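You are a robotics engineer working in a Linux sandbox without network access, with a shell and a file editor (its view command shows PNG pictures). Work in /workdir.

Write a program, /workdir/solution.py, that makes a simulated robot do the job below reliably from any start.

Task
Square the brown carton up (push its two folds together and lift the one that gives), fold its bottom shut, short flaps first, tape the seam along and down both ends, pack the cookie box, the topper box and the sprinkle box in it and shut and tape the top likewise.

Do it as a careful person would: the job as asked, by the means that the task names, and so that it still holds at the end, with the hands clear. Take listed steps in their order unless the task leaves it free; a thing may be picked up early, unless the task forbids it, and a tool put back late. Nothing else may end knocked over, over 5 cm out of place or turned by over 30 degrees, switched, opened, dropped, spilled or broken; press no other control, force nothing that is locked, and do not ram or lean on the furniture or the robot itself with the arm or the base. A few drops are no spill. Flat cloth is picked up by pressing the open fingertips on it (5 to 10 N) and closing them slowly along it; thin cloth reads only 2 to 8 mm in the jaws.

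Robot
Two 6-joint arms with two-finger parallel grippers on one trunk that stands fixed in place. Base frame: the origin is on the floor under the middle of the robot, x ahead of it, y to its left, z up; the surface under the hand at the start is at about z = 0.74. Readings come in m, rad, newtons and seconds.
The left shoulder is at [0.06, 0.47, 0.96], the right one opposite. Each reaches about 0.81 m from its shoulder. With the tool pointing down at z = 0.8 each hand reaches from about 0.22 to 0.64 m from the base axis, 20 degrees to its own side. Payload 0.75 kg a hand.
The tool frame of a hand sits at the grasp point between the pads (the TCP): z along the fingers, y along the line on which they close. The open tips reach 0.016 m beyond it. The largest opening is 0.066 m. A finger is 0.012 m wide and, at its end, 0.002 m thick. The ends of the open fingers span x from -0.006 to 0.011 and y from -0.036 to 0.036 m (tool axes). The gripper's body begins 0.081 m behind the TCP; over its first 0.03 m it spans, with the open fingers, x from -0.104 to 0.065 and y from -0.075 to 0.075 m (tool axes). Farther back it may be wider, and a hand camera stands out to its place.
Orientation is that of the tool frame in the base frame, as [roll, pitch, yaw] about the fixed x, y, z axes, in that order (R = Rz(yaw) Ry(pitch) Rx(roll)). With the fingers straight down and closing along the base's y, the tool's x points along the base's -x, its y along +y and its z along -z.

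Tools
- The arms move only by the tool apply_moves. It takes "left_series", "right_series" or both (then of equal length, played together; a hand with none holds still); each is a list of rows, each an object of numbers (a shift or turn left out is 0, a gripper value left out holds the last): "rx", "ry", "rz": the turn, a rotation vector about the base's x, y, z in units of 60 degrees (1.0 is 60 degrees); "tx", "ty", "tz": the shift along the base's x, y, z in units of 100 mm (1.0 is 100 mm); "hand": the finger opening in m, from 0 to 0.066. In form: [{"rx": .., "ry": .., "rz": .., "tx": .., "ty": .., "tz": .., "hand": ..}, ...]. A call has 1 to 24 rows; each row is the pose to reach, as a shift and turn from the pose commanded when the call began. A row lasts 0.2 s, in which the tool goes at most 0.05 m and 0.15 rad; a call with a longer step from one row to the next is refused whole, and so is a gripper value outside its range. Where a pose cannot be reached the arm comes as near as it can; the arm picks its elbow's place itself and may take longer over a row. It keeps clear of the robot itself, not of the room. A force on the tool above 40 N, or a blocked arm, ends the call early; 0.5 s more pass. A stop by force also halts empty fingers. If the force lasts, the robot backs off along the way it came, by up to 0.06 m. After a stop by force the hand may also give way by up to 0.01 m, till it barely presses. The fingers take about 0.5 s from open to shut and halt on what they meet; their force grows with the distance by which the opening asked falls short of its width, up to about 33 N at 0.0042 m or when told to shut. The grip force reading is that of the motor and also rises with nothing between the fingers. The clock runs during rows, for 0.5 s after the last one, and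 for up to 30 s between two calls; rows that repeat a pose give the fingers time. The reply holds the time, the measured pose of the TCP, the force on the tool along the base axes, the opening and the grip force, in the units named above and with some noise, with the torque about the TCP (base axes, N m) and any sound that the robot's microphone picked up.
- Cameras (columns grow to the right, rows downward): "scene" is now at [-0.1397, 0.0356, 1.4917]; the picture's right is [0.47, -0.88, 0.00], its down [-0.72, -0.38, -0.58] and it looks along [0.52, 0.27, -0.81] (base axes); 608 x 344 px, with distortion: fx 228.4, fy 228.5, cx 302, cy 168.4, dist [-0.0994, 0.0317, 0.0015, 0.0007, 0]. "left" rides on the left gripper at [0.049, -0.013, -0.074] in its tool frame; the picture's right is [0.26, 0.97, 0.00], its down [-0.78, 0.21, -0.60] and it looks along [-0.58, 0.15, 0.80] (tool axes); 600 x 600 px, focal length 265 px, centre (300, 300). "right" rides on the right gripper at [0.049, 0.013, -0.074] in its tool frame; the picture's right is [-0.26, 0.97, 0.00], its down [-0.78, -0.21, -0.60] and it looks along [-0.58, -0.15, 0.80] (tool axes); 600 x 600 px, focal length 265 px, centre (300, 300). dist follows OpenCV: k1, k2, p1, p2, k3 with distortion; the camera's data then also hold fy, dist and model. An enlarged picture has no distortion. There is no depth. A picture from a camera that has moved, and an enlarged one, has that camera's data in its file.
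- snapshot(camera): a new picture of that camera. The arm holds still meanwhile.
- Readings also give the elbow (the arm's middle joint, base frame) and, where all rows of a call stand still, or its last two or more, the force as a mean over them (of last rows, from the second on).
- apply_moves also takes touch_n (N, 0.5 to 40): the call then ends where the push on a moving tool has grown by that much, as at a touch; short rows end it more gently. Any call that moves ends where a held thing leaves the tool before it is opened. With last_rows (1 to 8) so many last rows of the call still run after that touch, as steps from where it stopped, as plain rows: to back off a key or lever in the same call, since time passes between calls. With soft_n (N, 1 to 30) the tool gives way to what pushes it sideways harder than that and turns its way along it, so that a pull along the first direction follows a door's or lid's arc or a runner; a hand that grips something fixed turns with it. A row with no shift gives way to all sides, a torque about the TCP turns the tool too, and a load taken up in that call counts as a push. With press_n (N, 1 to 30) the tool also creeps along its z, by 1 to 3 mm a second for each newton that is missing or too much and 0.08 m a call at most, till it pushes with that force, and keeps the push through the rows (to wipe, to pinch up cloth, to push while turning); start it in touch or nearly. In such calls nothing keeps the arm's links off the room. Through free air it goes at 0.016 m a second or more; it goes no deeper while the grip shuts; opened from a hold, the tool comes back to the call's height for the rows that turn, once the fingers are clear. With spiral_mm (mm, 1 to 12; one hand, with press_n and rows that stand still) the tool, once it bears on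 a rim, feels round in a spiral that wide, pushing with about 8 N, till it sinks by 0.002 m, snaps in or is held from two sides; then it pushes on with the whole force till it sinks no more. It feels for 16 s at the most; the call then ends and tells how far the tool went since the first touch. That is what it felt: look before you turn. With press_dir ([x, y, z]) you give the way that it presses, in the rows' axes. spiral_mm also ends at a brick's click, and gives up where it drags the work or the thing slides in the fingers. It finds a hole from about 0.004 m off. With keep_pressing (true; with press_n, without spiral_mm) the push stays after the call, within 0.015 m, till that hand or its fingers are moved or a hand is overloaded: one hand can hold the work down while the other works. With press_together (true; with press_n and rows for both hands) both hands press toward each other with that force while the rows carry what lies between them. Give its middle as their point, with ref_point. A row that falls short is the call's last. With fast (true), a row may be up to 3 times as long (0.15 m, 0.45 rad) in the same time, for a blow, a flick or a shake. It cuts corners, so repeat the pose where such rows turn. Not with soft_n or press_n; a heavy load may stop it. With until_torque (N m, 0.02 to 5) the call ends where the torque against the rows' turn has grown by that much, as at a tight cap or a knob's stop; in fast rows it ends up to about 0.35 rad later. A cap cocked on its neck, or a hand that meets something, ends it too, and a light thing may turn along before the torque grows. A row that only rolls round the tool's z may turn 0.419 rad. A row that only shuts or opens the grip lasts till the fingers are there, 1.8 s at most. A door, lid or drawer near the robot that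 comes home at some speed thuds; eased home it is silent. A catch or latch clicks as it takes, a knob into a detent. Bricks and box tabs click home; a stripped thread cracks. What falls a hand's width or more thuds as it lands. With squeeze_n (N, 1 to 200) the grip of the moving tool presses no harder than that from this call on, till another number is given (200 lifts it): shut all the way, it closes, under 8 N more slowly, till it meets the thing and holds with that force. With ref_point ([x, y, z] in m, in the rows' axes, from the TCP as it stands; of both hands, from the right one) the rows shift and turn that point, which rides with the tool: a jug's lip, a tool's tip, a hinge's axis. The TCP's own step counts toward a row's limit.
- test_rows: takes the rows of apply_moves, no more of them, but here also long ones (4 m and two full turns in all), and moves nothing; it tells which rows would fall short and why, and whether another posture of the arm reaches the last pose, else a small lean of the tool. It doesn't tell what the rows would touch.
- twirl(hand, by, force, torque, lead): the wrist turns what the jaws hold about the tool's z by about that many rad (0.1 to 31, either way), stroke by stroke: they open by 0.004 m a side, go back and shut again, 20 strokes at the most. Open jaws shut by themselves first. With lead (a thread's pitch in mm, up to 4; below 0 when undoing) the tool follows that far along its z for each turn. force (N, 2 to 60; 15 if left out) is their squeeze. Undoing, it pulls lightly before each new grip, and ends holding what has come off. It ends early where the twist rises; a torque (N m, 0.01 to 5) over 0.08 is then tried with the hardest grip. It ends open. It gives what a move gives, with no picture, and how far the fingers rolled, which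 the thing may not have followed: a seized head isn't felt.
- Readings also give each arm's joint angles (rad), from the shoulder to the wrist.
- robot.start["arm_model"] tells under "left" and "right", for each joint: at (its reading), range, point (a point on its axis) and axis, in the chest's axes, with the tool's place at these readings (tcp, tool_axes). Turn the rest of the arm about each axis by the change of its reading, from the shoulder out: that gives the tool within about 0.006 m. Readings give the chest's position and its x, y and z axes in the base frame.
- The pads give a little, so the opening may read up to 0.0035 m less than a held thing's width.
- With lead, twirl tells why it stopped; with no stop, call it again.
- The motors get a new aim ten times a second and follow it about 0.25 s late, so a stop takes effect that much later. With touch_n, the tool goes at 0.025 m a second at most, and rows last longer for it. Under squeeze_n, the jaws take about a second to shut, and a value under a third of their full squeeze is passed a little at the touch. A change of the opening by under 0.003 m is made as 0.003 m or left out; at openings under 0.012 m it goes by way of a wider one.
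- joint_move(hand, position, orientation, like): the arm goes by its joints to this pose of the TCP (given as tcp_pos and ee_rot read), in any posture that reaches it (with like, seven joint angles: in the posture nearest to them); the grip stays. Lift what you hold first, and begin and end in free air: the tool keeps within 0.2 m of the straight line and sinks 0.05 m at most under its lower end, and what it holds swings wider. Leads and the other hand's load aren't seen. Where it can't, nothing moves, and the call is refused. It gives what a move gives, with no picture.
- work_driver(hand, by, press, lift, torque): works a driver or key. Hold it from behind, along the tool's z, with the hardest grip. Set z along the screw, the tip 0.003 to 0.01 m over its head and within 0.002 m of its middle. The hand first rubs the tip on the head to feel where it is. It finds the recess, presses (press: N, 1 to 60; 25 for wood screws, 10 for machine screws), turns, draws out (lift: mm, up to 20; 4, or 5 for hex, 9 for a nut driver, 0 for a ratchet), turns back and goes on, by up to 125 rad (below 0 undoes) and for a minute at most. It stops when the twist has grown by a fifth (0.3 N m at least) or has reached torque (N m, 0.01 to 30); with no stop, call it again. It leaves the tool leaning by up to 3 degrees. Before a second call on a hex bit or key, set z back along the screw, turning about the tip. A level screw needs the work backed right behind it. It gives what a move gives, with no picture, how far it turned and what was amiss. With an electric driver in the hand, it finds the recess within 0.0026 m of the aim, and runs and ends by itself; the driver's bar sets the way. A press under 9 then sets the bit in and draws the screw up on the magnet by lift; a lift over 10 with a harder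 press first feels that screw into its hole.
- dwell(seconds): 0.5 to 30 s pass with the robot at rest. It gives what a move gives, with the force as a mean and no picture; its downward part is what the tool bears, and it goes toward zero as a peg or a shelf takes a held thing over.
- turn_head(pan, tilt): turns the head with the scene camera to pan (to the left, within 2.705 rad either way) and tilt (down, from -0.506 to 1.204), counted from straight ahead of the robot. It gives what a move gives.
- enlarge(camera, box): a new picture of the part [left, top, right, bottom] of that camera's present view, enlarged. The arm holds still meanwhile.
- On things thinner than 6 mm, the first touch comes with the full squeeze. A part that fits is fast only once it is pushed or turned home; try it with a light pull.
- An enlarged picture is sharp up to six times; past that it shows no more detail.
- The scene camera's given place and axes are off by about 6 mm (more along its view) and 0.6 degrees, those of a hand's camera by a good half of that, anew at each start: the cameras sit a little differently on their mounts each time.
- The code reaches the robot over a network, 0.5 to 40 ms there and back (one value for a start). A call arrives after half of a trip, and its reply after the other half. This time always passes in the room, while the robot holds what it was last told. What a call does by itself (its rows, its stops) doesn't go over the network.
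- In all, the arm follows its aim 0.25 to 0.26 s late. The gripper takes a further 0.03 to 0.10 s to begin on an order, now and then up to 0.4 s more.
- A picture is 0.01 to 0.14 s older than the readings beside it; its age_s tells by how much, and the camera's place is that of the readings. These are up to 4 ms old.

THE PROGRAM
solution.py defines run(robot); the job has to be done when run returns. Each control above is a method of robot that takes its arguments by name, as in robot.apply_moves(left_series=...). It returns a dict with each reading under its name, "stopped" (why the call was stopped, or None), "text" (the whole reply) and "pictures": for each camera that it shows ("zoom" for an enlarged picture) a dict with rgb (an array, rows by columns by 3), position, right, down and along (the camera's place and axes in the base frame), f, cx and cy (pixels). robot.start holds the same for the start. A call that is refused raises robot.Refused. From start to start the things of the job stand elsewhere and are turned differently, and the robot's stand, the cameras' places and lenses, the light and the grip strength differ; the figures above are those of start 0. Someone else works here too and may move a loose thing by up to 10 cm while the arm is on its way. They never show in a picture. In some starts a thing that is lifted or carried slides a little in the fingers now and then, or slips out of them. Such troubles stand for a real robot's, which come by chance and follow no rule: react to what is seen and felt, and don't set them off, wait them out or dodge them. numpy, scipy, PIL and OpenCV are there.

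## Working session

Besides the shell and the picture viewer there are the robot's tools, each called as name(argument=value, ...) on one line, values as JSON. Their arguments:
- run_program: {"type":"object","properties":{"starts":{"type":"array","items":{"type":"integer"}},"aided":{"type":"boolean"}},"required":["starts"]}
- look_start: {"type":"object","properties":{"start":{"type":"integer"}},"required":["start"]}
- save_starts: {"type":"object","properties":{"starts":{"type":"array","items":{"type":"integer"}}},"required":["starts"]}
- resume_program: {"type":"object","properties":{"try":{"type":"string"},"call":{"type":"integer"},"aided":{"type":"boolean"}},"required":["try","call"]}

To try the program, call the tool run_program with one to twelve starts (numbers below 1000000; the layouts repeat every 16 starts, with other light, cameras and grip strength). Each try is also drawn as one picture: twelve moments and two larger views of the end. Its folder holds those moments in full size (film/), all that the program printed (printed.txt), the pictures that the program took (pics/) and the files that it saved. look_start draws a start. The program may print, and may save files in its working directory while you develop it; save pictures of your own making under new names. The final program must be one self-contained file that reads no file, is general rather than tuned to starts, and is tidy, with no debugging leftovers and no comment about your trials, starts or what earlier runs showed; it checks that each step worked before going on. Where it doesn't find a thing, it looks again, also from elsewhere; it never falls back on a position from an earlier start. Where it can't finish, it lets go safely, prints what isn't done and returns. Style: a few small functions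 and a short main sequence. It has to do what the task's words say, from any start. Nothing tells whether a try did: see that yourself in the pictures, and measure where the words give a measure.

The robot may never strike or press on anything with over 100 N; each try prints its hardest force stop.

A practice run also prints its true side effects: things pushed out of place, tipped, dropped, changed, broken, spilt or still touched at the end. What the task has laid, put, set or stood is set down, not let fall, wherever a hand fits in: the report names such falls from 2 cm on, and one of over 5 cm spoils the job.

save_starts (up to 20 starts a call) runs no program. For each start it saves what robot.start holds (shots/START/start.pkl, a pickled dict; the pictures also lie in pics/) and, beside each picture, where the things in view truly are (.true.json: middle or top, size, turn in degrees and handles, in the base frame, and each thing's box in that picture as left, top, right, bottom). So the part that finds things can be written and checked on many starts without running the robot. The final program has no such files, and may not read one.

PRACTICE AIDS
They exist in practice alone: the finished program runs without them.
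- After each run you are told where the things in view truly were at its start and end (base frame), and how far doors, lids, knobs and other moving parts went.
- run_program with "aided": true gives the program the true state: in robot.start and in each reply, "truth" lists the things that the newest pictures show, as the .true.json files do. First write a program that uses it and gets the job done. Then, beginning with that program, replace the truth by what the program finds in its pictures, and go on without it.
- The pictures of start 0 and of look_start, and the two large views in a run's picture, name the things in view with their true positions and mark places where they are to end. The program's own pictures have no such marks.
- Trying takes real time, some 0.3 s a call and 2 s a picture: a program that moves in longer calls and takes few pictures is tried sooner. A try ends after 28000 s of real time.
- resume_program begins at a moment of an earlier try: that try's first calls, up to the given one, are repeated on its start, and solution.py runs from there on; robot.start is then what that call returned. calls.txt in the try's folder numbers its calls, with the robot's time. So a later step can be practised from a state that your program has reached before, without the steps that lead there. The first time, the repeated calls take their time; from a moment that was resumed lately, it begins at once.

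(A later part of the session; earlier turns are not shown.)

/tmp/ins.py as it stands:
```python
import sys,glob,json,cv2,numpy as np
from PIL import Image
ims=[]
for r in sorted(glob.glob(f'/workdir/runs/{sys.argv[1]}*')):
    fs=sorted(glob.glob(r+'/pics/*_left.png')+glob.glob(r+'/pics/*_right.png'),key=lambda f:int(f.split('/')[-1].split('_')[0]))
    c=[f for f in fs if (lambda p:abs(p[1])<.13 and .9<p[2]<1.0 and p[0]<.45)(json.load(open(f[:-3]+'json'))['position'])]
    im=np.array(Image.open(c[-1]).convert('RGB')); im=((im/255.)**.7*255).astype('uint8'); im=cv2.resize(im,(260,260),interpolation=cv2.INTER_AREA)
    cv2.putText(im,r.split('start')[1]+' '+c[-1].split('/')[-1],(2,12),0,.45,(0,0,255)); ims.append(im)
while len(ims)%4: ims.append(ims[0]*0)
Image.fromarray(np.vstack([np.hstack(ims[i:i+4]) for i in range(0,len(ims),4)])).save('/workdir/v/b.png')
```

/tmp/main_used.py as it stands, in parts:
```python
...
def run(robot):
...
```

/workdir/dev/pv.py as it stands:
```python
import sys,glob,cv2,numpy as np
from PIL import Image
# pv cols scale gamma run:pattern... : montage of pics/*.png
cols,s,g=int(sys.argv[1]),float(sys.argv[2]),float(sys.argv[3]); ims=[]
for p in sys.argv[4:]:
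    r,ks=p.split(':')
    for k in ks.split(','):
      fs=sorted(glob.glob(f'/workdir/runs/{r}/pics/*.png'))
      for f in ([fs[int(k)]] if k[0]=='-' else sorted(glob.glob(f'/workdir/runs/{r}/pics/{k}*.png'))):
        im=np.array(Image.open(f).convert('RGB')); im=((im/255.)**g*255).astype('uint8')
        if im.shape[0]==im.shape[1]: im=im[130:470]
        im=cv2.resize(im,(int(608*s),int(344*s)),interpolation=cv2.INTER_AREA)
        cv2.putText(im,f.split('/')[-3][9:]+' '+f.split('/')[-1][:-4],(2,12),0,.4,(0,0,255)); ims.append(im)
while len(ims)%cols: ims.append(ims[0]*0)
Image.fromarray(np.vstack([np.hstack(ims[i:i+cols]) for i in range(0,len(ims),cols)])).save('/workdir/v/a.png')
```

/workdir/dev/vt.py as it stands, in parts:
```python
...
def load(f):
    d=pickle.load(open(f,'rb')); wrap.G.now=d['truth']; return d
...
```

run_program(starts=[4012,4007,4009,345682,3015,5000,5003,5006,5009,5012,5013,5015], aided=false)

```text
start 4012: the program ran to its end; ended at 683 s after 400 calls; force stops 0; side effects: none; picture: runs/083_start4012/film.png
truly, at the start (base frame, m): cookie box middle [0.378, 0.411, 0.759], turned -59.0 degrees; brown carton inside top [0.441, 0.164, 0.818], turned -118.0 degrees; topper box middle [0.621, 0.363, 0.757], turned -39.0 degrees; sprinkle box middle [0.548, -0.12, 0.758], turned 45.0 degrees; brown carton back wall middle [0.409, 0.012, 0.751], turned to 178.0 degrees (shut 90.0, open 0.0); brown carton back bottom flap middle [0.333, 0.052, 0.751], turned to 0.0 degrees (shut 90.0, open 0.0); brown carton back top flap middle [0.486, -0.028, 0.751], turned to 0.0 degrees (shut 90.0, open 0.0); brown carton front bottom flap middle [0.402, 0.184, 0.742], turned to 0.0 degrees (shut 90.0, open 0.0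); brown carton left bottom flap middle [0.422, 0.214, 0.748], turned to 0.0 degrees (shut 90.0, open 0.0); brown carton left wall middle [0.495, 0.176, 0.748], turned to 2.0 degrees (shut 90.0, open 0.0); brown carton front top flap middle [0.555, 0.105, 0.742], turned to 0.0 degrees (shut 90.0, open 0.0); brown carton left top flap middle [0.568, 0.138, 0.748], turned to 0.0 degrees (shut 90.0, open 0.0); red tape gun middle [0.438, -0.314, 0.769], turned 18.0 degrees
truly, at the end (base frame, m): brown carton middle [0.438, -0.103, 0.79], turned 131.0 degrees; cookie box middle [0.469, -0.015, 0.766], turned -140.0 degrees; topper box middle [0.519, -0.067, 0.763], turned -141.0 degrees; small dropper bottle middle [0.358, -0.529, 0.773], turned -115.0 degrees; small dropper bottle middle [0.398, -0.571, 0.773], turned -90.0 degrees; red tape gun middle [0.444, -0.323, 0.769], turned 16.0 degrees; small dropper bottle middle [0.358, -0.613, 0.773], turned -65.0 degrees; small dropper bottle middle [0.398, -0.655, 0.773], turned -115.0 degrees; small dropper bottle middle [0.358, -0.697, 0.773], turned -90.0 degrees; colour holder middle [0.468, -0.655, 0.753], turned -90.0 degrees; brown carton front top flap middle [0.467, -0.078, 0.838], turned to 90.2 degrees (shut 90.0, open 0.0); brown carton left top flap middle [0.546, -0.109, 0.834], turned to 90.2 degrees (shut 90.0, open 0.0); small dropper bottle middle [0.398, -0.739, 0.773], turned -65.0 degrees
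truly, parts that move: brown carton back wall turns from 90 (shut) to 0 (open) degrees: 178 at the start, 45 to 178 on the way, 88.9 at the end; brown carton back bottom flap turns from 90 (shut) to 0 (open) degrees: 0 at the start, 0 to 90.6 on the way, 90 at the end; brown carton back top flap turns from 90 (shut) to 0 (open) degrees: 0 at the start, -82.3 to 90.3 on the way, 90.3 at the end; brown carton front bottom flap turns from 90 (shut) to 0 (open) degrees: 0 at the start, -1.5 to 90.5 on the way, 90 at the end; brown carton left bottom flap turns from 90 (shut) to 0 (open) degrees: 0 at the start, -1.9 to 155.8 on the way, 89.7 at the end; brown carton left wall turns from 90 (shut) to 0 (open) degrees: 2 at the start, 2 to 135 on the way, 91.1 at the end; brown carton front top flap turns from 90 (shut) to 0 (open) degrees: 0 at the start, -90.8 to 90.3 on the way, 90.2 at the end; brown carton left top flap turns from 90 (shut) to 0 (open) degrees: 0 at the start, 0 to 150 on the way, 90.2 at the end
The carton is packed and taped.

start 4007: the program ran to its end; ended at 844 s after 462 calls; force stops 0; side effects: none; picture: runs/083_start4007/film.png
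truly, at the start (base frame, m): brown carton middle [0.419, 0.026, 0.742], turned -107.0 degrees; cookie box middle [0.391, 0.32, 0.759], turned -148.0 degrees; brown carton inside top [0.379, 0.038, 0.818], turned -107.0 degrees; topper box middle [0.512, 0.263, 0.757], turned 104.0 degrees; sprinkle box middle [0.634, -0.058, 0.758], turned -57.0 degrees; brown carton back wall middle [0.375, -0.117, 0.751], turned to 178.0 degrees (shut 90.0, open 0.0); brown carton back bottom flap middle [0.293, -0.092, 0.751], turned to 0.0 degrees (shut 90.0, open 0.0); brown carton front bottom flap middle [0.337, 0.051, 0.742], turned to 0.0 degrees (shut 90.0, open 0.0); brown carton back top flap middle [0.458, -0.143, 0.751], turned to 0.0 degrees (shut 90.0, open 0.0); brown carton left wall middle [0.429, 0.059, 0.748], turned to 2.0 degrees (shut 90.0, open 0.0); brown carton left bottom flap middle [0.351, 0.084, 0.748], turned to 0.0 degrees (shut 90.0, open 0.0); brown carton front top flap middle [0.502, 0.001, 0.742], turned to 0.0 degrees (shut 90.0, open 0.0); brown carton left top flap middle [0.508, 0.035, 0.748], turned to 0.0 degrees (shut 90.0, open 0.0); red tape gun middle [0.546, -0.271, 0.769], turned 27.0 degrees
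truly, at the end (base frame, m): brown carton middle [0.452, -0.092, 0.79], turned 135.0 degrees; cookie box middle [0.474, -0.004, 0.766], turned 43.0 degrees; topper box middle [0.523, -0.053, 0.763], turned 44.0 degrees; small dropper bottle middle [0.358, -0.529, 0.773], turned -115.0 degrees; small dropper bottle middle [0.398, -0.571, 0.773], turned -90.0 degrees; small dropper bottle middle [0.358, -0.613, 0.773], turned -65.0 degrees; small dropper bottle middle [0.398, -0.655, 0.773], turned -115.0 degrees; red tape gun middle [0.55, -0.281, 0.769], turned 24.0 degrees; small dropper bottle middle [0.358, -0.697, 0.773], turned -90.0 degrees; colour holder middle [0.468, -0.655, 0.753], turned -90.0 degrees; brown carton front top flap middle [0.479, -0.065, 0.838], turned to 90.1 degrees (shut 90.0, open 0.0); small dropper bottle middle [0.398, -0.739, 0.773], turned -65.0 degrees; brown carton left top flap middle [0.56, -0.091, 0.834], turned to 90.4 degrees (shut 90.0, open 0.0)
truly, parts that move: brown carton back wall turns from 90 (shut) to 0 (open) degrees: 178 at the start, 45 to 178 on the way, 88.6 at the end; brown carton back bottom flap turns from 90 (shut) to 0 (open) degrees: 0 at the start, 0 to 90.5 on the way, 90 at the end; brown carton front bottom flap turns from 90 (shut) to 0 (open) degrees: 0 at the start, -1 to 90.5 on the way, 90 at the end; brown carton back top flap turns from 90 (shut) to 0 (open) degrees: 0 at the start, -81.5 to 90.3 on the way, 90.3 at the end; brown carton left wall turns from 90 (shut) to 0 (open) degrees: 2 at the start, 2 to 135 on the way, 91.4 at the end; brown carton left bottom flap turns from 90 (shut) to 0 (open) degrees: 0 at the start, -2.3 to 155.3 on the way, 89.7 at the end; brown carton front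 top flap turns from 90 (shut) to 0 (open) degrees: 0 at the start, -91.3 to 90.4 on the way, 90.1 at the end; brown carton left top flap turns from 90 (shut) to 0 (open) degrees: 0 at the start, 0 to 150.4 on the way, 90.4 at the end
The carton is packed and taped.

start 4009: the program ran to its end; ended at 646 s after 368 calls; force stops 0; side effects: none; picture: runs/083_start4009/film.png
truly, at the start (base frame, m): brown carton middle [0.403, 0.156, 0.742], turned -79.0 degrees; cookie box middle [0.357, 0.359, 0.759], turned -105.0 degrees; brown carton inside top [0.362, 0.148, 0.818], turned -79.0 degrees; topper box middle [0.617, 0.263, 0.757], turned 78.0 degrees; sprinkle box middle [0.537, -0.158, 0.758], turned 6.0 degrees; brown carton back bottom flap middle [0.347, -0.008, 0.751], turned to 0.0 degrees (shut 90.0, open 0.0); brown carton back wall middle [0.432, 0.009, 0.751], turned to 178.0 degrees (shut 90.0, open 0.0); brown carton back top flap middle [0.517, 0.025, 0.751], turned to 0.0 degrees (shut 90.0, open 0.0); brown carton front bottom flap middle [0.319, 0.139, 0.742], turned to 0.0 degrees (shut 90.0, open 0.0); brown carton left wall middle [0.397, 0.19, 0.748], turned to 2.0 degrees (shut 90.0, open 0.0); brown carton left bottom flap middle [0.316, 0.175, 0.748], turned to 0.0 degrees (shut 90.0, open 0.0); brown carton left top flap middle [0.477, 0.206, 0.748], turned to 0.0 degrees (shut 90.0, open 0.0); brown carton front top flap middle [0.488, 0.172, 0.742], turned to 0.0 degrees (shut 90.0, open 0.0); red tape gun middle [0.456, -0.324, 0.769], turned 4.0 degrees
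truly, at the end (base frame, m): brown carton middle [0.453, -0.096, 0.79], turned 133.0 degrees; cookie box middle [0.476, -0.003, 0.766], turned -136.0 degrees; topper box middle [0.525, -0.054, 0.763], turned 42.0 degrees; small dropper bottle middle [0.358, -0.529, 0.773], turned -115.0 degrees; small dropper bottle middle [0.398, -0.571, 0.773], turned -90.0 degrees; red tape gun middle [0.461, -0.332, 0.769], turned 3.0 degrees; small dropper bottle middle [0.358, -0.613, 0.773], turned -65.0 degrees; small dropper bottle middle [0.398, -0.655, 0.773], turned -115.0 degrees; small dropper bottle middle [0.358, -0.697, 0.773], turned -90.0 degrees; colour holder middle [0.468, -0.655, 0.753], turned -90.0 degrees; brown carton front top flap middle [0.481, -0.069, 0.838], turned to 90.2 degrees (shut 90.0, open 0.0); small dropper bottle middle [0.398, -0.739, 0.773], turned -65.0 degrees; brown carton left top flap middle [0.56, -0.097, 0.833], turned to 91.3 degrees (shut 90.0, open 0.0)
truly, parts that move: brown carton back bottom flap turns from 90 (shut) to 0 (open) degrees: 0 at the start, 0 to 90.6 on the way, 90 at the end; brown carton back wall turns from 90 (shut) to 0 (open) degrees: 178 at the start, 45 to 178 on the way, 89.9 at the end; brown carton back top flap turns from 90 (shut) to 0 (open) degrees: 0 at the start, -80.9 to 90.3 on the way, 90.3 at the end; brown carton front bottom flap turns from 90 (shut) to 0 (open) degrees: 0 at the start, -0.4 to 90.6 on the way, 90 at the end; brown carton left wall turns from 90 (shut) to 0 (open) degrees: 2 at the start, 2 to 135 on the way, 90.1 at the end; brown carton left bottom flap turns from 90 (shut) to 0 (open) degrees: 0 at the start, -2.5 to 155.4 on the way, 89.7 at the end; brown carton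 left top flap turns from 90 (shut) to 0 (open) degrees: 0 at the start, 0 to 151.7 on the way, 91.3 at the end; brown carton front top flap turns from 90 (shut) to 0 (open) degrees: 0 at the start, -92.1 to 90.4 on the way, 90.2 at the end
The carton is packed and taped.

start 345682: the program ran to its end; ended at 741 s after 396 calls; force stops 0; side effects: none; picture: runs/083_start345682/film.png
truly, at the start (base frame, m): brown carton middle [0.452, 0.147, 0.742], turned -96.0 degrees; cookie box middle [0.42, 0.376, 0.759], turned -104.0 degrees; brown carton inside top [0.41, 0.152, 0.818], turned -96.0 degrees; topper box middle [0.707, 0.406, 0.757], turned 92.0 degrees; sprinkle box middle [0.695, -0.282, 0.758], turned 101.0 degrees; brown carton back bottom flap middle [0.35, 0.008, 0.751], turned to 0.0 degrees (shut 90.0, open 0.0); brown carton back wall middle [0.436, -0.002, 0.751], turned to 178.0 degrees (shut 90.0, open 0.0); brown carton back top flap middle [0.521, -0.011, 0.751], turned to 0.0 degrees (shut 90.0, open 0.0); brown carton left bottom flap middle [0.374, 0.191, 0.748], turned to 0.0 degrees (shut 90.0, open 0.0); brown carton front bottom flap middle [0.366, 0.157, 0.742], turned to 0.0 degrees (shut 90.0, open 0.0); brown carton left wall middle [0.456, 0.182, 0.748], turned to 2.0 degrees (shut 90.0, open 0.0); brown carton left top flap middle [0.538, 0.173, 0.748], turned to 0.0 degrees (shut 90.0, open 0.0); red tape gun middle [0.448, -0.284, 0.769], turned 10.0 degrees; brown carton front top flap middle [0.538, 0.138, 0.742], turned to 0.0 degrees (shut 90.0, open 0.0)
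truly, at the end (base frame, m): brown carton middle [0.453, -0.105, 0.79], turned 133.0 degrees; cookie box middle [0.479, -0.01, 0.766], turned -137.0 degrees; topper box middle [0.527, -0.061, 0.762], turned 42.0 degrees; sprinkle box middle [0.477, -0.028, 0.803], turned 42.0 degrees; small dropper bottle middle [0.358, -0.529, 0.773], turned -115.0 degrees; small dropper bottle middle [0.398, -0.571, 0.773], turned -90.0 degrees; red tape gun middle [0.449, -0.293, 0.769], turned 11.0 degrees; small dropper bottle middle [0.358, -0.613, 0.773], turned -65.0 degrees; small dropper bottle middle [0.398, -0.655, 0.773], turned -115.0 degrees; small dropper bottle middle [0.358, -0.697, 0.773], turned -90.0 degrees; colour holder middle [0.468, -0.655, 0.753], turned -90.0 degrees; brown carton front top flap middle [0.481, -0.079, 0.838], turned to 90.2 degrees (shut 90.0, open 0.0); small dropper bottle middle [0.398, -0.739, 0.773], turned -65.0 degrees; brown carton left top flap middle [0.56, -0.107, 0.833], turned to 91.2 degrees (shut 90.0, open 0.0)
truly, parts that move: brown carton back bottom flap turns from 90 (shut) to 0 (open) degrees: 0 at the start, 0 to 90.5 on the way, 90 at the end; brown carton back wall turns from 90 (shut) to 0 (open) degrees: 178 at the start, 45 to 178 on the way, 89.6 at the end; brown carton back top flap turns from 90 (shut) to 0 (open) degrees: 0 at the start, -81.5 to 90.3 on the way, 90.3 at the end; brown carton left bottom flap turns from 90 (shut) to 0 (open) degrees: 0 at the start, -2.4 to 155.1 on the way, 89.7 at the end; brown carton front bottom flap turns from 90 (shut) to 0 (open) degrees: 0 at the start, -1.3 to 90.5 on the way, 90 at the end; brown carton left wall turns from 90 (shut) to 0 (open) degrees: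 2 at the start, 2 to 135 on the way, 90.4 at the end; brown carton left top flap turns from 90 (shut) to 0 (open) degrees: 0 at the start, 0 to 151.7 on the way, 91.2 at the end; brown carton front top flap turns from 90 (shut) to 0 (open) degrees: 0 at the start, -91.3 to 90.4 on the way, 90.2 at the end
Trouble: stopped in row 4 (left hand): the held thing left the tool; the commanded pose is now the measured one
The carton is packed and taped.

start 3015: the program ran to its end; ended at 699 s after 380 calls; force stops 0; side effects: none; picture: runs/083_start3015/film.png
truly, at the start (base frame, m): brown carton middle [0.419, 0.026, 0.742], turned -107.0 degrees; cookie box middle [0.391, 0.32, 0.759], turned -148.0 degrees; brown carton inside top [0.379, 0.038, 0.818], turned -107.0 degrees; topper box middle [0.512, 0.263, 0.757], turned 104.0 degrees; sprinkle box middle [0.634, -0.058, 0.758], turned -57.0 degrees; brown carton back wall middle [0.375, -0.117, 0.751], turned to 178.0 degrees (shut 90.0, open 0.0); brown carton back bottom flap middle [0.293, -0.092, 0.751], turned to 0.0 degrees (shut 90.0, open 0.0); brown carton front bottom flap middle [0.337, 0.051, 0.742], turned to 0.0 degrees (shut 90.0, open 0.0); brown carton left bottom flap middle [0.351, 0.084, 0.748], turned to 0.0 degrees (shut 90.0, open 0.0); brown carton left wall middle [0.429, 0.059, 0.748], turned to 2.0 degrees (shut 90.0, open 0.0); brown carton back top flap middle [0.458, -0.143, 0.751], turned to 0.0 degrees (shut 90.0, open 0.0); brown carton front top flap middle [0.502, 0.001, 0.742], turned to 0.0 degrees (shut 90.0, open 0.0); brown carton left top flap middle [0.508, 0.035, 0.748], turned to 0.0 degrees (shut 90.0, open 0.0); red tape gun middle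 [0.546, -0.271, 0.769], turned 27.0 degrees
truly, at the end (base frame, m): brown carton middle [0.453, -0.096, 0.79], turned 134.0 degrees; cookie box middle [0.48, 0.001, 0.766], turned 44.0 degrees; topper box middle [0.519, -0.059, 0.763], turned 44.0 degrees; small dropper bottle middle [0.358, -0.529, 0.773], turned -115.0 degrees; small dropper bottle middle [0.398, -0.571, 0.773], turned -90.0 degrees; small dropper bottle middle [0.358, -0.613, 0.773], turned -65.0 degrees; small dropper bottle middle [0.398, -0.655, 0.773], turned -115.0 degrees; red tape gun middle [0.549, -0.277, 0.769], turned 24.0 degrees; small dropper bottle middle [0.358, -0.697, 0.773], turned -90.0 degrees; colour holder middle [0.468, -0.655, 0.753], turned -90.0 degrees; brown carton front top flap middle [0.48, -0.07, 0.838], turned to 89.8 degrees (shut 90.0, open 0.0); small dropper bottle middle [0.398, -0.739, 0.773], turned -65.0 degrees; brown carton left top flap middle [0.559, -0.095, 0.833], turned to 91.5 degrees (shut 90.0, open 0.0)
truly, parts that move: brown carton back wall turns from 90 (shut) to 0 (open) degrees: 178 at the start, 45 to 178 on the way, 90.2 at the end; brown carton back bottom flap turns from 90 (shut) to 0 (open) degrees: 0 at the start, 0 to 90.6 on the way, 90 at the end; brown carton front bottom flap turns from 90 (shut) to 0 (open) degrees: 0 at the start, -0.7 to 90.6 on the way, 90 at the end; brown carton left bottom flap turns from 90 (shut) to 0 (open) degrees: 0 at the start, -0.5 to 155.4 on the way, 89.7 at the end; brown carton left wall turns from 90 (shut) to 0 (open) degrees: 2 at the start, 2 to 135 on the way, 89.8 at the end; brown carton back top flap turns from 90 (shut) to 0 (open) degrees: 0 at the start, -80.5 to 90.3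 on the way, 89.9 at the end; brown carton front top flap turns from 90 (shut) to 0 (open) degrees: 0 at the start, -92.5 to 90.4 on the way, 89.8 at the end; brown carton left top flap turns from 90 (shut) to 0 (open) degrees: 0 at the start, 0 to 152.3 on the way, 91.5 at the end
The carton is packed and taped.

start 5000: the program ran to its end; ended at 663 s after 376 calls; force stops 0; side effects: none; picture: runs/083_start5000/film.png
truly, at the start (base frame, m): brown carton middle [0.423, 0.14, 0.742], turned -90.0 degrees; cookie box middle [0.437, 0.342, 0.759], turned 0.0 degrees; brown carton inside top [0.381, 0.14, 0.818], turned -90.0 degrees; topper box middle [0.613, 0.227, 0.757], turned -118.0 degrees; sprinkle box middle [0.621, -0.114, 0.758], turned -77.0 degrees; brown carton back bottom flap middle [0.337, -0.01, 0.751], turned to 0.0 degrees (shut 90.0, open 0.0); brown carton back wall middle [0.423, -0.01, 0.751], turned to 178.0 degrees (shut 90.0, open 0.0); brown carton left bottom flap middle [0.341, 0.175, 0.748], turned to 0.0 degrees (shut 90.0, open 0.0); brown carton left wall middle [0.423, 0.175, 0.748], turned to 2.0 degrees (shut 90.0, open 0.0); brown carton front bottom flap middle [0.337, 0.14, 0.742], turned to 0.0 degrees (shut 90.0, open 0.0); brown carton left top flap middle [0.505, 0.175, 0.748], turned to 0.0 degrees (shut 90.0, open 0.0); brown carton back top flap middle [0.509, -0.01, 0.751], turned to 0.0 degrees (shut 90.0, open 0.0); brown carton front top flap middle [0.509, 0.14, 0.742], turned to 0.0 degrees (shut 90.0, open 0.0); red tape gun middle [0.452, -0.321, 0.769], turned 10.0 degrees
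truly, at the end (base frame, m): brown carton middle [0.443, -0.096, 0.79], turned 130.0 degrees; cookie box middle [0.469, -0.006, 0.766], turned -140.0 degrees; brown carton inside top [0.502, -0.047, 0.748], turned 130.0 degrees; topper box middle [0.522, -0.058, 0.763], turned 40.0 degrees; small dropper bottle middle [0.358, -0.529, 0.773], turned -115.0 degrees; small dropper bottle middle [0.398, -0.571, 0.773], turned -90.0 degrees; red tape gun middle [0.453, -0.326, 0.769], turned 9.0 degrees; small dropper bottle middle [0.358, -0.613, 0.773], turned -65.0 degrees; small dropper bottle middle [0.398, -0.655, 0.773], turned -115.0 degrees; small dropper bottle middle [0.358, -0.697, 0.773], turned -90.0 degrees; colour holder middle [0.468, -0.655, 0.753], turned -90.0 degrees; brown carton front top flap middle [0.472, -0.072, 0.838], turned to 89.9 degrees (shut 90.0, open 0.0); brown carton left top flap middle [0.549, -0.103, 0.833], turned to 91.5 degrees (shut 90.0, open 0.0); small dropper bottle middle [0.398, -0.739, 0.773], turned -65.0 degrees
truly, parts that move: brown carton back bottom flap turns from 90 (shut) to 0 (open) degrees: 0 at the start, 0 to 90.6 on the way, 90 at the end; brown carton back wall turns from 90 (shut) to 0 (open) degrees: 178 at the start, 45 to 178 on the way, 90.3 at the end; brown carton left bottom flap turns from 90 (shut) to 0 (open) degrees: 0 at the start, 0 to 155.5 on the way, 89.7 at the end; brown carton left wall turns from 90 (shut) to 0 (open) degrees: 2 at the start, 2 to 135 on the way, 89.7 at the end; brown carton front bottom flap turns from 90 (shut) to 0 (open) degrees: 0 at the start, -1 to 90.6 on the way, 90 at the end; brown carton left top flap turns from 90 (shut) to 0 (open) degrees: 0 at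 the start, 0 to 152.2 on the way, 91.5 at the end; brown carton back top flap turns from 90 (shut) to 0 (open) degrees: 0 at the start, -80.5 to 90.3 on the way, 90 at the end; brown carton front top flap turns from 90 (shut) to 0 (open) degrees: 0 at the start, -92.6 to 90.4 on the way, 89.9 at the end
The carton is packed and taped.

start 5003: the program ran to its end; ended at 653 s after 362 calls; force stops 0; side effects: none; picture: runs/083_start5003/film.png
truly, at the start (base frame, m): brown carton middle [0.423, 0.14, 0.742], turned -90.0 degrees; cookie box middle [0.619, 0.215, 0.759], turned -132.0 degrees; brown carton inside top [0.381, 0.14, 0.818], turned -90.0 degrees; topper box middle [0.625, 0.426, 0.757], turned 88.0 degrees; sprinkle box middle [0.505, -0.179, 0.758], turned 169.0 degrees; brown carton back bottom flap middle [0.337, -0.01, 0.751], turned to 0.0 degrees (shut 90.0, open 0.0); brown carton back wall middle [0.423, -0.01, 0.751], turned to 178.0 degrees (shut 90.0, open 0.0); brown carton back top flap middle [0.509, -0.01, 0.751], turned to 0.0 degrees (shut 90.0, open 0.0); brown carton left wall middle [0.423, 0.175, 0.748], turned to 2.0 degrees (shut 90.0, open 0.0); brown carton front bottom flap middle [0.337, 0.14, 0.742], turned to 0.0 degrees (shut 90.0, open 0.0); brown carton left bottom flap middle [0.341, 0.175, 0.748], turned to 0.0 degrees (shut 90.0, open 0.0); brown carton left top flap middle [0.505, 0.175, 0.748], turned to 0.0 degrees (shut 90.0, open 0.0); brown carton front top flap middle [0.509, 0.14, 0.742], turned to 0.0 degrees (shut 90.0, open 0.0); red tape gun middle [0.452, -0.321, 0.769], turned 10.0 degrees
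truly, at the end (base frame, m): brown carton middle [0.452, -0.101, 0.79], turned 133.0 degrees; cookie box middle [0.478, -0.01, 0.766], turned -138.0 degrees; brown carton inside top [0.508, -0.049, 0.748], turned 133.0 degrees; topper box middle [0.526, -0.061, 0.763], turned 41.0 degrees; small dropper bottle middle [0.358, -0.529, 0.773], turned -115.0 degrees; red tape gun middle [0.453, -0.33, 0.769], turned 10.0 degrees; small dropper bottle middle [0.398, -0.571, 0.773], turned -90.0 degrees; small dropper bottle middle [0.358, -0.613, 0.773], turned -65.0 degrees; small dropper bottle middle [0.398, -0.655, 0.773], turned -115.0 degrees; small dropper bottle middle [0.358, -0.697, 0.773], turned -90.0 degrees; colour holder middle [0.468, -0.655, 0.753], turned -90.0 degrees; brown carton front top flap middle [0.48, -0.075, 0.838], turned to 90.2 degrees (shut 90.0, open 0.0); brown carton left top flap middle [0.561, -0.104, 0.834], turned to 90.3 degrees (shut 90.0, open 0.0); small dropper bottle middle [0.398, -0.739, 0.773], turned -65.0 degrees
truly, parts that move: brown carton back bottom flap turns from 90 (shut) to 0 (open) degrees: 0 at the start, -3 to 90.4 on the way, 90 at the end; brown carton back wall turns from 90 (shut) to 0 (open) degrees: 178 at the start, 45 to 178 on the way, 88.4 at the end; brown carton back top flap turns from 90 (shut) to 0 (open) degrees: 0 at the start, -80.4 to 90.3 on the way, 90.3 at the end; brown carton left wall turns from 90 (shut) to 0 (open) degrees: 2 at the start, 2 to 135 on the way, 91.6 at the end; brown carton front bottom flap turns from 90 (shut) to 0 (open) degrees: 0 at the start, -1.2 to 90.5 on the way, 90 at the end; brown carton left bottom flap turns from 90 (shut) to 0 (open) degrees: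 0 at the start, -1.7 to 155.6 on the way, 89.7 at the end; brown carton left top flap turns from 90 (shut) to 0 (open) degrees: 0 at the start, 0 to 150.2 on the way, 90.3 at the end; brown carton front top flap turns from 90 (shut) to 0 (open) degrees: 0 at the start, -91.9 to 90.3 on the way, 90.2 at the end
The carton is packed and taped.

start 5006: the program ran to its end; ended at 713 s after 382 calls; force stops 0; side effects: none; picture: runs/083_start5006/film.png
truly, at the start (base frame, m): brown carton middle [0.388, 0.118, 0.742], turned -49.0 degrees; cookie box middle [0.324, 0.354, 0.759], turned 106.0 degrees; brown carton inside top [0.356, 0.091, 0.818], turned -49.0 degrees; topper box middle [0.671, 0.388, 0.757], turned -119.0 degrees; sprinkle box middle [0.681, -0.229, 0.758], turned 101.0 degrees; brown carton left top flap middle [0.427, 0.198, 0.748], turned to 0.0 degrees (shut 90.0, open 0.0); brown carton front bottom flap middle [0.322, 0.062, 0.742], turned to 0.0 degrees (shut 90.0, open 0.0); brown carton back bottom flap middle [0.42, -0.052, 0.751], turned to 0.0 degrees (shut 90.0, open 0.0); brown carton left bottom flap middle [0.302, 0.091, 0.748], turned to 0.0 degrees (shut 90.0, open 0.0); brown carton left wall middle [0.365, 0.145, 0.748], turned to 2.0 degrees (shut 90.0, open 0.0); brown carton front top flap middle [0.453, 0.174, 0.742], turned to 0.0 degrees (shut 90.0, open 0.0); brown carton back wall middle [0.485, 0.005, 0.751], turned to 178.0 degrees (shut 90.0, open 0.0); red tape gun middle [0.396, -0.309, 0.769], turned 25.0 degrees; brown carton back top flap middle [0.551, 0.061, 0.751], turned to 0.0 degrees (shut 90.0, open 0.0)
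truly, at the end (base frame, m): brown carton middle [0.44, -0.098, 0.79], turned 132.0 degrees; cookie box middle [0.47, -0.007, 0.766], turned 42.0 degrees; topper box middle [0.516, -0.063, 0.763], turned 41.0 degrees; sprinkle box middle [0.465, -0.016, 0.803], turned 43.0 degrees; small dropper bottle middle [0.308, -0.529, 0.773], turned -115.0 degrees; red tape gun middle [0.397, -0.321, 0.769], turned 24.0 degrees; small dropper bottle middle [0.348, -0.571, 0.773], turned -90.0 degrees; small dropper bottle middle [0.308, -0.613, 0.773], turned -65.0 degrees; small dropper bottle middle [0.348, -0.655, 0.773], turned -115.0 degrees; small dropper bottle middle [0.308, -0.697, 0.773], turned -90.0 degrees; colour holder middle [0.418, -0.655, 0.753], turned -90.0 degrees; brown carton front top flap middle [0.468, -0.073, 0.838], turned to 90.2 degrees (shut 90.0, open 0.0); small dropper bottle middle [0.348, -0.739, 0.773], turned -65.0 degrees; brown carton left top flap middle [0.548, -0.102, 0.834], turned to 90.2 degrees (shut 90.0, open 0.0)
truly, parts that move: brown carton left top flap turns from 90 (shut) to 0 (open) degrees: 0 at the start, 0 to 150 on the way, 90.2 at the end; brown carton front bottom flap turns from 90 (shut) to 0 (open) degrees: 0 at the start, -2.4 to 90.4 on the way, 90 at the end; brown carton back bottom flap turns from 90 (shut) to 0 (open) degrees: 0 at the start, 0 to 90.4 on the way, 90 at the end; brown carton left bottom flap turns from 90 (shut) to 0 (open) degrees: 0 at the start, -1.7 to 154.8 on the way, 89.7 at the end; brown carton left wall turns from 90 (shut) to 0 (open) degrees: 2 at the start, 2 to 135 on the way, 91.3 at the end; brown carton front top flap turns from 90 (shut) to 0 (open) degrees: 0 at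 the start, -91.7 to 90.3 on the way, 90.2 at the end; brown carton back wall turns from 90 (shut) to 0 (open) degrees: 178 at the start, 45 to 178 on the way, 88.7 at the end; brown carton back top flap turns from 90 (shut) to 0 (open) degrees: 0 at the start, -81.7 to 90.3 on the way, 90.3 at the end
The carton is packed and taped.

start 5009: the program ran to its end; ended at 850 s after 466 calls; force stops 0; side effects: none; picture: runs/083_start5009/film.png
truly, at the start (base frame, m): brown carton middle [0.411, 0.215, 0.742], turned -117.0 degrees; cookie box middle [0.343, 0.423, 0.759], turned 58.0 degrees; brown carton inside top [0.374, 0.234, 0.818], turned -117.0 degrees; topper box middle [0.607, 0.373, 0.757], turned -74.0 degrees; sprinkle box middle [0.494, -0.097, 0.758], turned 51.0 degrees; brown carton back wall middle [0.343, 0.082, 0.751], turned to 178.0 degrees (shut 90.0, open 0.0); brown carton back bottom flap middle [0.266, 0.121, 0.751], turned to 0.0 degrees (shut 90.0, open 0.0); brown carton back top flap middle [0.42, 0.042, 0.751], turned to 0.0 degrees (shut 90.0, open 0.0); brown carton front bottom flap middle [0.334, 0.254, 0.742], turned to 0.0 degrees (shut 90.0, open 0.0); brown carton left bottom flap middle [0.354, 0.284, 0.748], turned to 0.0 degrees (shut 90.0, open 0.0); brown carton front top flap middle [0.488, 0.176, 0.742], turned to 0.0 degrees (shut 90.0, open 0.0); brown carton left wall middle [0.427, 0.246, 0.748], turned to 2.0 degrees (shut 90.0, open 0.0); brown carton left top flap middle [0.5, 0.209, 0.748], turned to 0.0 degrees (shut 90.0, open 0.0); red tape gun middle [0.466, -0.264, 0.769], turned 9.0 degrees
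truly, at the end (base frame, m): brown carton middle [0.455, -0.1, 0.79], turned 135.0 degrees; cookie box middle [0.481, -0.009, 0.766], turned -133.0 degrees; topper box middle [0.53, -0.057, 0.763], turned -136.0 degrees; small dropper bottle middle [0.308, -0.479, 0.773], turned -115.0 degrees; small dropper bottle middle [0.348, -0.521, 0.773], turned -90.0 degrees; small dropper bottle middle [0.308, -0.563, 0.773], turned -65.0 degrees; small dropper bottle middle [0.348, -0.605, 0.773], turned -115.0 degrees; red tape gun middle [0.467, -0.277, 0.769], turned 10.0 degrees; small dropper bottle middle [0.308, -0.647, 0.773], turned -90.0 degrees; colour holder middle [0.418, -0.605, 0.753], turned -90.0 degrees; small dropper bottle middle [0.348, -0.689, 0.773], turned -65.0 degrees; brown carton front top flap middle [0.482, -0.073, 0.838], turned to 90.3 degrees (shut 90.0, open 0.0); small dropper bottle middle [0.308, -0.731, 0.773], turned -115.0 degrees
truly, parts that move: brown carton back wall turns from 90 (shut) to 0 (open) degrees: 178 at the start, 45 to 178 on the way, 88.7 at the end; brown carton back bottom flap turns from 90 (shut) to 0 (open) degrees: 0 at the start, 0 to 90.5 on the way, 90 at the end; brown carton back top flap turns from 90 (shut) to 0 (open) degrees: 0 at the start, -80.3 to 90.3 on the way, 90.3 at the end; brown carton front bottom flap turns from 90 (shut) to 0 (open) degrees: 0 at the start, -0.6 to 90.5 on the way, 90 at the end; brown carton left bottom flap turns from 90 (shut) to 0 (open) degrees: 0 at the start, -0.4 to 155.7 on the way, 89.7 at the end; brown carton front top flap turns from 90 (shut) to 0 (open) degrees: 0 at the start, -93.5 to 90.5 on the way, 90.3 at the end; brown carton left wall turns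 from 90 (shut) to 0 (open) degrees: 2 at the start, 2 to 135 on the way, 91.3 at the end; brown carton left top flap turns from 90 (shut) to 0 (open) degrees: 0 at the start, 0 to 150.1 on the way, 90.2 at the end
The carton is packed and taped.

start 5012: the program ran to its end; ended at 711 s after 395 calls; force stops 0; side effects: none; picture: runs/083_start5012/film.png
truly, at the start (base frame, m): brown carton middle [0.365, 0.117, 0.742], turned -62.0 degrees; cookie box middle [0.338, 0.438, 0.759], turned -24.0 degrees; brown carton inside top [0.328, 0.097, 0.818], turned -62.0 degrees; topper box middle [0.596, 0.213, 0.757], turned -17.0 degrees; sprinkle box middle [0.576, -0.162, 0.758], turned 57.0 degrees; brown carton back bottom flap middle [0.36, -0.056, 0.751], turned to 0.0 degrees (shut 90.0, open 0.0); brown carton front bottom flap middle [0.289, 0.076, 0.742], turned to 0.0 degrees (shut 90.0, open 0.0); brown carton left bottom flap middle [0.276, 0.109, 0.748], turned to 0.0 degrees (shut 90.0, open 0.0); brown carton back wall middle [0.436, -0.015, 0.751], turned to 178.0 degrees (shut 90.0, open 0.0); brown carton left top flap middle [0.421, 0.187, 0.748], turned to 0.0 degrees (shut 90.0, open 0.0); brown carton left wall middle [0.348, 0.148, 0.748], turned to 2.0 degrees (shut 90.0, open 0.0); brown carton front top flap middle [0.441, 0.158, 0.742], turned to 0.0 degrees (shut 90.0, open 0.0); brown carton back top flap middle [0.512, 0.026, 0.751], turned to 0.0 degrees (shut 90.0, open 0.0); red tape gun middle [0.43, -0.326, 0.769], turned 14.0 degrees
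truly, at the end (base frame, m): brown carton middle [0.447, -0.103, 0.79], turned 134.0 degrees; cookie box middle [0.465, -0.01, 0.766], turned -136.0 degrees; topper box middle [0.514, -0.061, 0.762], turned -136.0 degrees; small dropper bottle middle [0.308, -0.529, 0.773], turned -115.0 degrees; small dropper bottle middle [0.348, -0.571, 0.773], turned -90.0 degrees; red tape gun middle [0.435, -0.331, 0.769], turned 12.0 degrees; small dropper bottle middle [0.308, -0.613, 0.773], turned -65.0 degrees; small dropper bottle middle [0.348, -0.655, 0.773], turned -115.0 degrees; colour holder middle [0.418, -0.655, 0.753], turned -90.0 degrees; small dropper bottle middle [0.308, -0.697, 0.773], turned -90.0 degrees; brown carton front top flap middle [0.474, -0.076, 0.839], turned to 88.4 degrees (shut 90.0, open 0.0); small dropper bottle middle [0.348, -0.739, 0.773], turned -65.0 degrees; brown carton left top flap middle [0.553, -0.102, 0.834], turned to 90.6 degrees (shut 90.0, open 0.0)
truly, parts that move: brown carton back bottom flap turns from 90 (shut) to 0 (open) degrees: 0 at the start, 0 to 90.5 on the way, 90 at the end; brown carton front bottom flap turns from 90 (shut) to 0 (open) degrees: 0 at the start, -1.4 to 90.6 on the way, 90 at the end; brown carton left bottom flap turns from 90 (shut) to 0 (open) degrees: 0 at the start, -2.9 to 154.6 on the way, 89.7 at the end; brown carton back wall turns from 90 (shut) to 0 (open) degrees: 178 at the start, 45 to 178 on the way, 90.2 at the end; brown carton left top flap turns from 90 (shut) to 0 (open) degrees: 0 at the start, 0 to 150.8 on the way, 90.6 at the end; brown carton left wall turns from 90 (shut) to 0 (open) degrees: 2 at the start, 2 to 135 on the way, 89.8 at the end; brown carton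 front top flap turns from 90 (shut) to 0 (open) degrees: 0 at the start, -89.7 to 90.3 on the way, 88.4 at the end; brown carton back top flap turns from 90 (shut) to 0 (open) degrees: 0 at the start, -80.8 to 90.3 on the way, 88.7 at the end
The carton is packed and taped.

start 5013: the program ran to its end; ended at 735 s after 423 calls; force stops 0; side effects: none; picture: runs/083_start5013/film.png
truly, at the start (base frame, m): brown carton middle [0.426, 0.137, 0.742], turned -83.0 degrees; cookie box middle [0.296, 0.398, 0.759], turned -134.0 degrees; brown carton inside top [0.384, 0.132, 0.818], turned -83.0 degrees; topper box middle [0.541, 0.36, 0.757], turned -118.0 degrees; sprinkle box middle [0.625, -0.099, 0.758], turned 102.0 degrees; brown carton back bottom flap middle [0.359, -0.023, 0.751], turned to 0.0 degrees (shut 90.0, open 0.0); brown carton back wall middle [0.444, -0.012, 0.751], turned to 178.0 degrees (shut 90.0, open 0.0); brown carton front bottom flap middle [0.34, 0.126, 0.742], turned to 0.0 degrees (shut 90.0, open 0.0); brown carton left bottom flap middle [0.34, 0.162, 0.748], turned to 0.0 degrees (shut 90.0, open 0.0); brown carton back top flap middle [0.53, -0.002, 0.751], turned to 0.0 degrees (shut 90.0, open 0.0); brown carton left wall middle [0.422, 0.172, 0.748], turned to 2.0 degrees (shut 90.0, open 0.0); brown carton left top flap middle [0.504, 0.182, 0.748], turned to 0.0 degrees (shut 90.0, open 0.0); brown carton front top flap middle [0.512, 0.147, 0.742], turned to 0.0 degrees (shut 90.0, open 0.0); red tape gun middle [0.463, -0.32, 0.769], turned 2.0 degrees
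truly, at the end (base frame, m): brown carton middle [0.434, -0.105, 0.79], turned 132.0 degrees; cookie box middle [0.453, -0.014, 0.766], turned 42.0 degrees; topper box middle [0.502, -0.068, 0.763], turned 41.0 degrees; small dropper bottle middle [0.308, -0.529, 0.773], turned -115.0 degrees; small dropper bottle middle [0.348, -0.571, 0.773], turned -90.0 degrees; small dropper bottle middle [0.308, -0.613, 0.773], turned -65.0 degrees; red tape gun middle [0.472, -0.326, 0.769], turned 2.0 degrees; small dropper bottle middle [0.348, -0.655, 0.773], turned -115.0 degrees; small dropper bottle middle [0.308, -0.697, 0.773], turned -90.0 degrees; colour holder middle [0.418, -0.655, 0.753], turned -90.0 degrees; brown carton front top flap middle [0.463, -0.079, 0.838], turned to 90.2 degrees (shut 90.0, open 0.0); small dropper bottle middle [0.348, -0.739, 0.773], turned -65.0 degrees; brown carton left top flap middle [0.54, -0.108, 0.833], turned to 91.7 degrees (shut 90.0, open 0.0)
truly, parts that move: brown carton back bottom flap turns from 90 (shut) to 0 (open) degrees: 0 at the start, 0 to 90.6 on the way, 90 at the end; brown carton back wall turns from 90 (shut) to 0 (open) degrees: 178 at the start, 45 to 178 on the way, 90.4 at the end; brown carton front bottom flap turns from 90 (shut) to 0 (open) degrees: 0 at the start, -1.1 to 90.5 on the way, 90 at the end; brown carton left bottom flap turns from 90 (shut) to 0 (open) degrees: 0 at the start, -2 to 154.3 on the way, 89.7 at the end; brown carton back top flap turns from 90 (shut) to 0 (open) degrees: 0 at the start, -82.1 to 90.3 on the way, 90.3 at the end; brown carton left wall turns from 90 (shut) to 0 (open) degrees: 2 at the start, 2 to 135 on the way, 89.6 at the end; brown carton left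 top flap turns from 90 (shut) to 0 (open) degrees: 0 at the start, -0.1 to 152.5 on the way, 91.7 at the end; brown carton front top flap turns from 90 (shut) to 0 (open) degrees: 0 at the start, -92 to 90.4 on the way, 90.2 at the end
Trouble: stopped in row 5 (right hand): the held thing left the tool; the commanded pose is now the measured one
Trouble: the carton does not slide to where it is taped
The carton is packed and taped.

start 5015: the program ran to its end; ended at 746 s after 404 calls; force stops 0; side effects: none; picture: runs/083_start5015/film.png
truly, at the start (base frame, m): brown carton middle [0.419, 0.026, 0.742], turned -107.0 degrees; cookie box middle [0.391, 0.32, 0.759], turned -148.0 degrees; brown carton inside top [0.379, 0.038, 0.818], turned -107.0 degrees; topper box middle [0.512, 0.263, 0.757], turned 104.0 degrees; sprinkle box middle [0.634, -0.058, 0.758], turned -57.0 degrees; brown carton back wall middle [0.375, -0.118, 0.751], turned to 178.0 degrees (shut 90.0, open 0.0); brown carton back bottom flap middle [0.293, -0.092, 0.751], turned to 0.0 degrees (shut 90.0, open 0.0); brown carton back top flap middle [0.458, -0.143, 0.751], turned to 0.0 degrees (shut 90.0, open 0.0); brown carton front bottom flap middle [0.337, 0.051, 0.742], turned to 0.0 degrees (shut 90.0, open 0.0); brown carton left wall middle [0.43, 0.059, 0.748], turned to 2.0 degrees (shut 90.0, open 0.0); brown carton left bottom flap middle [0.351, 0.083, 0.748], turned to 0.0 degrees (shut 90.0, open 0.0); brown carton front top flap middle [0.502, 0.0, 0.742], turned to 0.0 degrees (shut 90.0, open 0.0); brown carton left top flap middle [0.508, 0.035, 0.748], turned to 0.0 degrees (shut 90.0, open 0.0); red tape gun middle [0.545, -0.271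, 0.769], turned 27.0 degrees
truly, at the end (base frame, m): brown carton middle [0.457, -0.107, 0.79], turned 135.0 degrees; cookie box middle [0.485, -0.011, 0.766], turned 44.0 degrees; topper box middle [0.53, -0.066, 0.763], turned 43.0 degrees; small dropper bottle middle [0.358, -0.529, 0.773], turned -115.0 degrees; small dropper bottle middle [0.398, -0.571, 0.773], turned -90.0 degrees; small dropper bottle middle [0.358, -0.613, 0.773], turned -65.0 degrees; small dropper bottle middle [0.398, -0.655, 0.773], turned -115.0 degrees; red tape gun middle [0.551, -0.28, 0.769], turned 25.0 degrees; small dropper bottle middle [0.358, -0.697, 0.773], turned -90.0 degrees; brown carton front top flap middle [0.484, -0.08, 0.838], turned to 90.2 degrees (shut 90.0, open 0.0); colour holder middle [0.468, -0.655, 0.753], turned -90.0 degrees; brown carton left top flap middle [0.564, -0.105, 0.834], turned to 90.6 degrees (shut 90.0, open 0.0); small dropper bottle middle [0.398, -0.739, 0.773], turned -65.0 degrees
truly, parts that move: brown carton back wall turns from 90 (shut) to 0 (open) degrees: 178 at the start, 45 to 178 on the way, 89.7 at the end; brown carton back bottom flap turns from 90 (shut) to 0 (open) degrees: 0 at the start, 0 to 90.6 on the way, 90 at the end; brown carton back top flap turns from 90 (shut) to 0 (open) degrees: 0 at the start, -81.1 to 90.3 on the way, 90.3 at the end; brown carton front bottom flap turns from 90 (shut) to 0 (open) degrees: 0 at the start, -0.7 to 90.5 on the way, 90 at the end; brown carton left wall turns from 90 (shut) to 0 (open) degrees: 2 at the start, 2 to 135 on the way, 90.3 at the end; brown carton left bottom flap turns from 90 (shut) to 0 (open) degrees: 0 at the start, -0.6 to 156.1 on the way, 89.7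 at the end; brown carton front top flap turns from 90 (shut) to 0 (open) degrees: 0 at the start, -95.4 to 90.4 on the way, 90.2 at the end; brown carton left top flap turns from 90 (shut) to 0 (open) degrees: 0 at the start, 0 to 150.7 on the way, 90.6 at the end
The carton is packed and taped.
```

```bash
cd /workdir; python /tmp/ins.py 083; python dev/fin.py 083; cp v/a.png v/c.png; cat > /tmp/first.py <<'EOF'
import glob,json,subprocess,sys
args=[]
for d in sorted(glob.glob(f'/workdir/runs/{sys.argv[1]}*')):
    r=d.split('/')[-1]
    fs=sorted(glob.glob(d+'/pics/*.png')); n=[int(f.split('/')[-1].split('_')[0]) for f in fs]; k=[f.split('_')[-1][0] for f in fs]
    P=lambda i: json.load(open(fs[i][:-3]+'json'))['position']
    cks=[i for i in range(3,len(fs)) if k[i]=='r' and k[i-1]=='z' and k[i-2]=='z' and n[i-1]-n[i-2]<=2 and P(i)[0]>.44 and abs(P(i)[1]+.2)<.14 and .93<P(i)[2]]
    for L in ([i for i in cks if P(i)[2]>.99],[i for i in cks if P(i)[2]<=.99]):
        for i in L[:-1]: args.append(f'{r}:{n[i-1]:03d},{n[i]:03d}')
print(args)
if args: subprocess.run(['python','/workdir/dev/pv.py','4','0.56','0.8',*args])
EOF
python /tmp/first.py 083
```

```text
['083_start4007:214,216', '083_start4007:467,469', '083_start5009:207,210', '083_start5009:468,471']
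```

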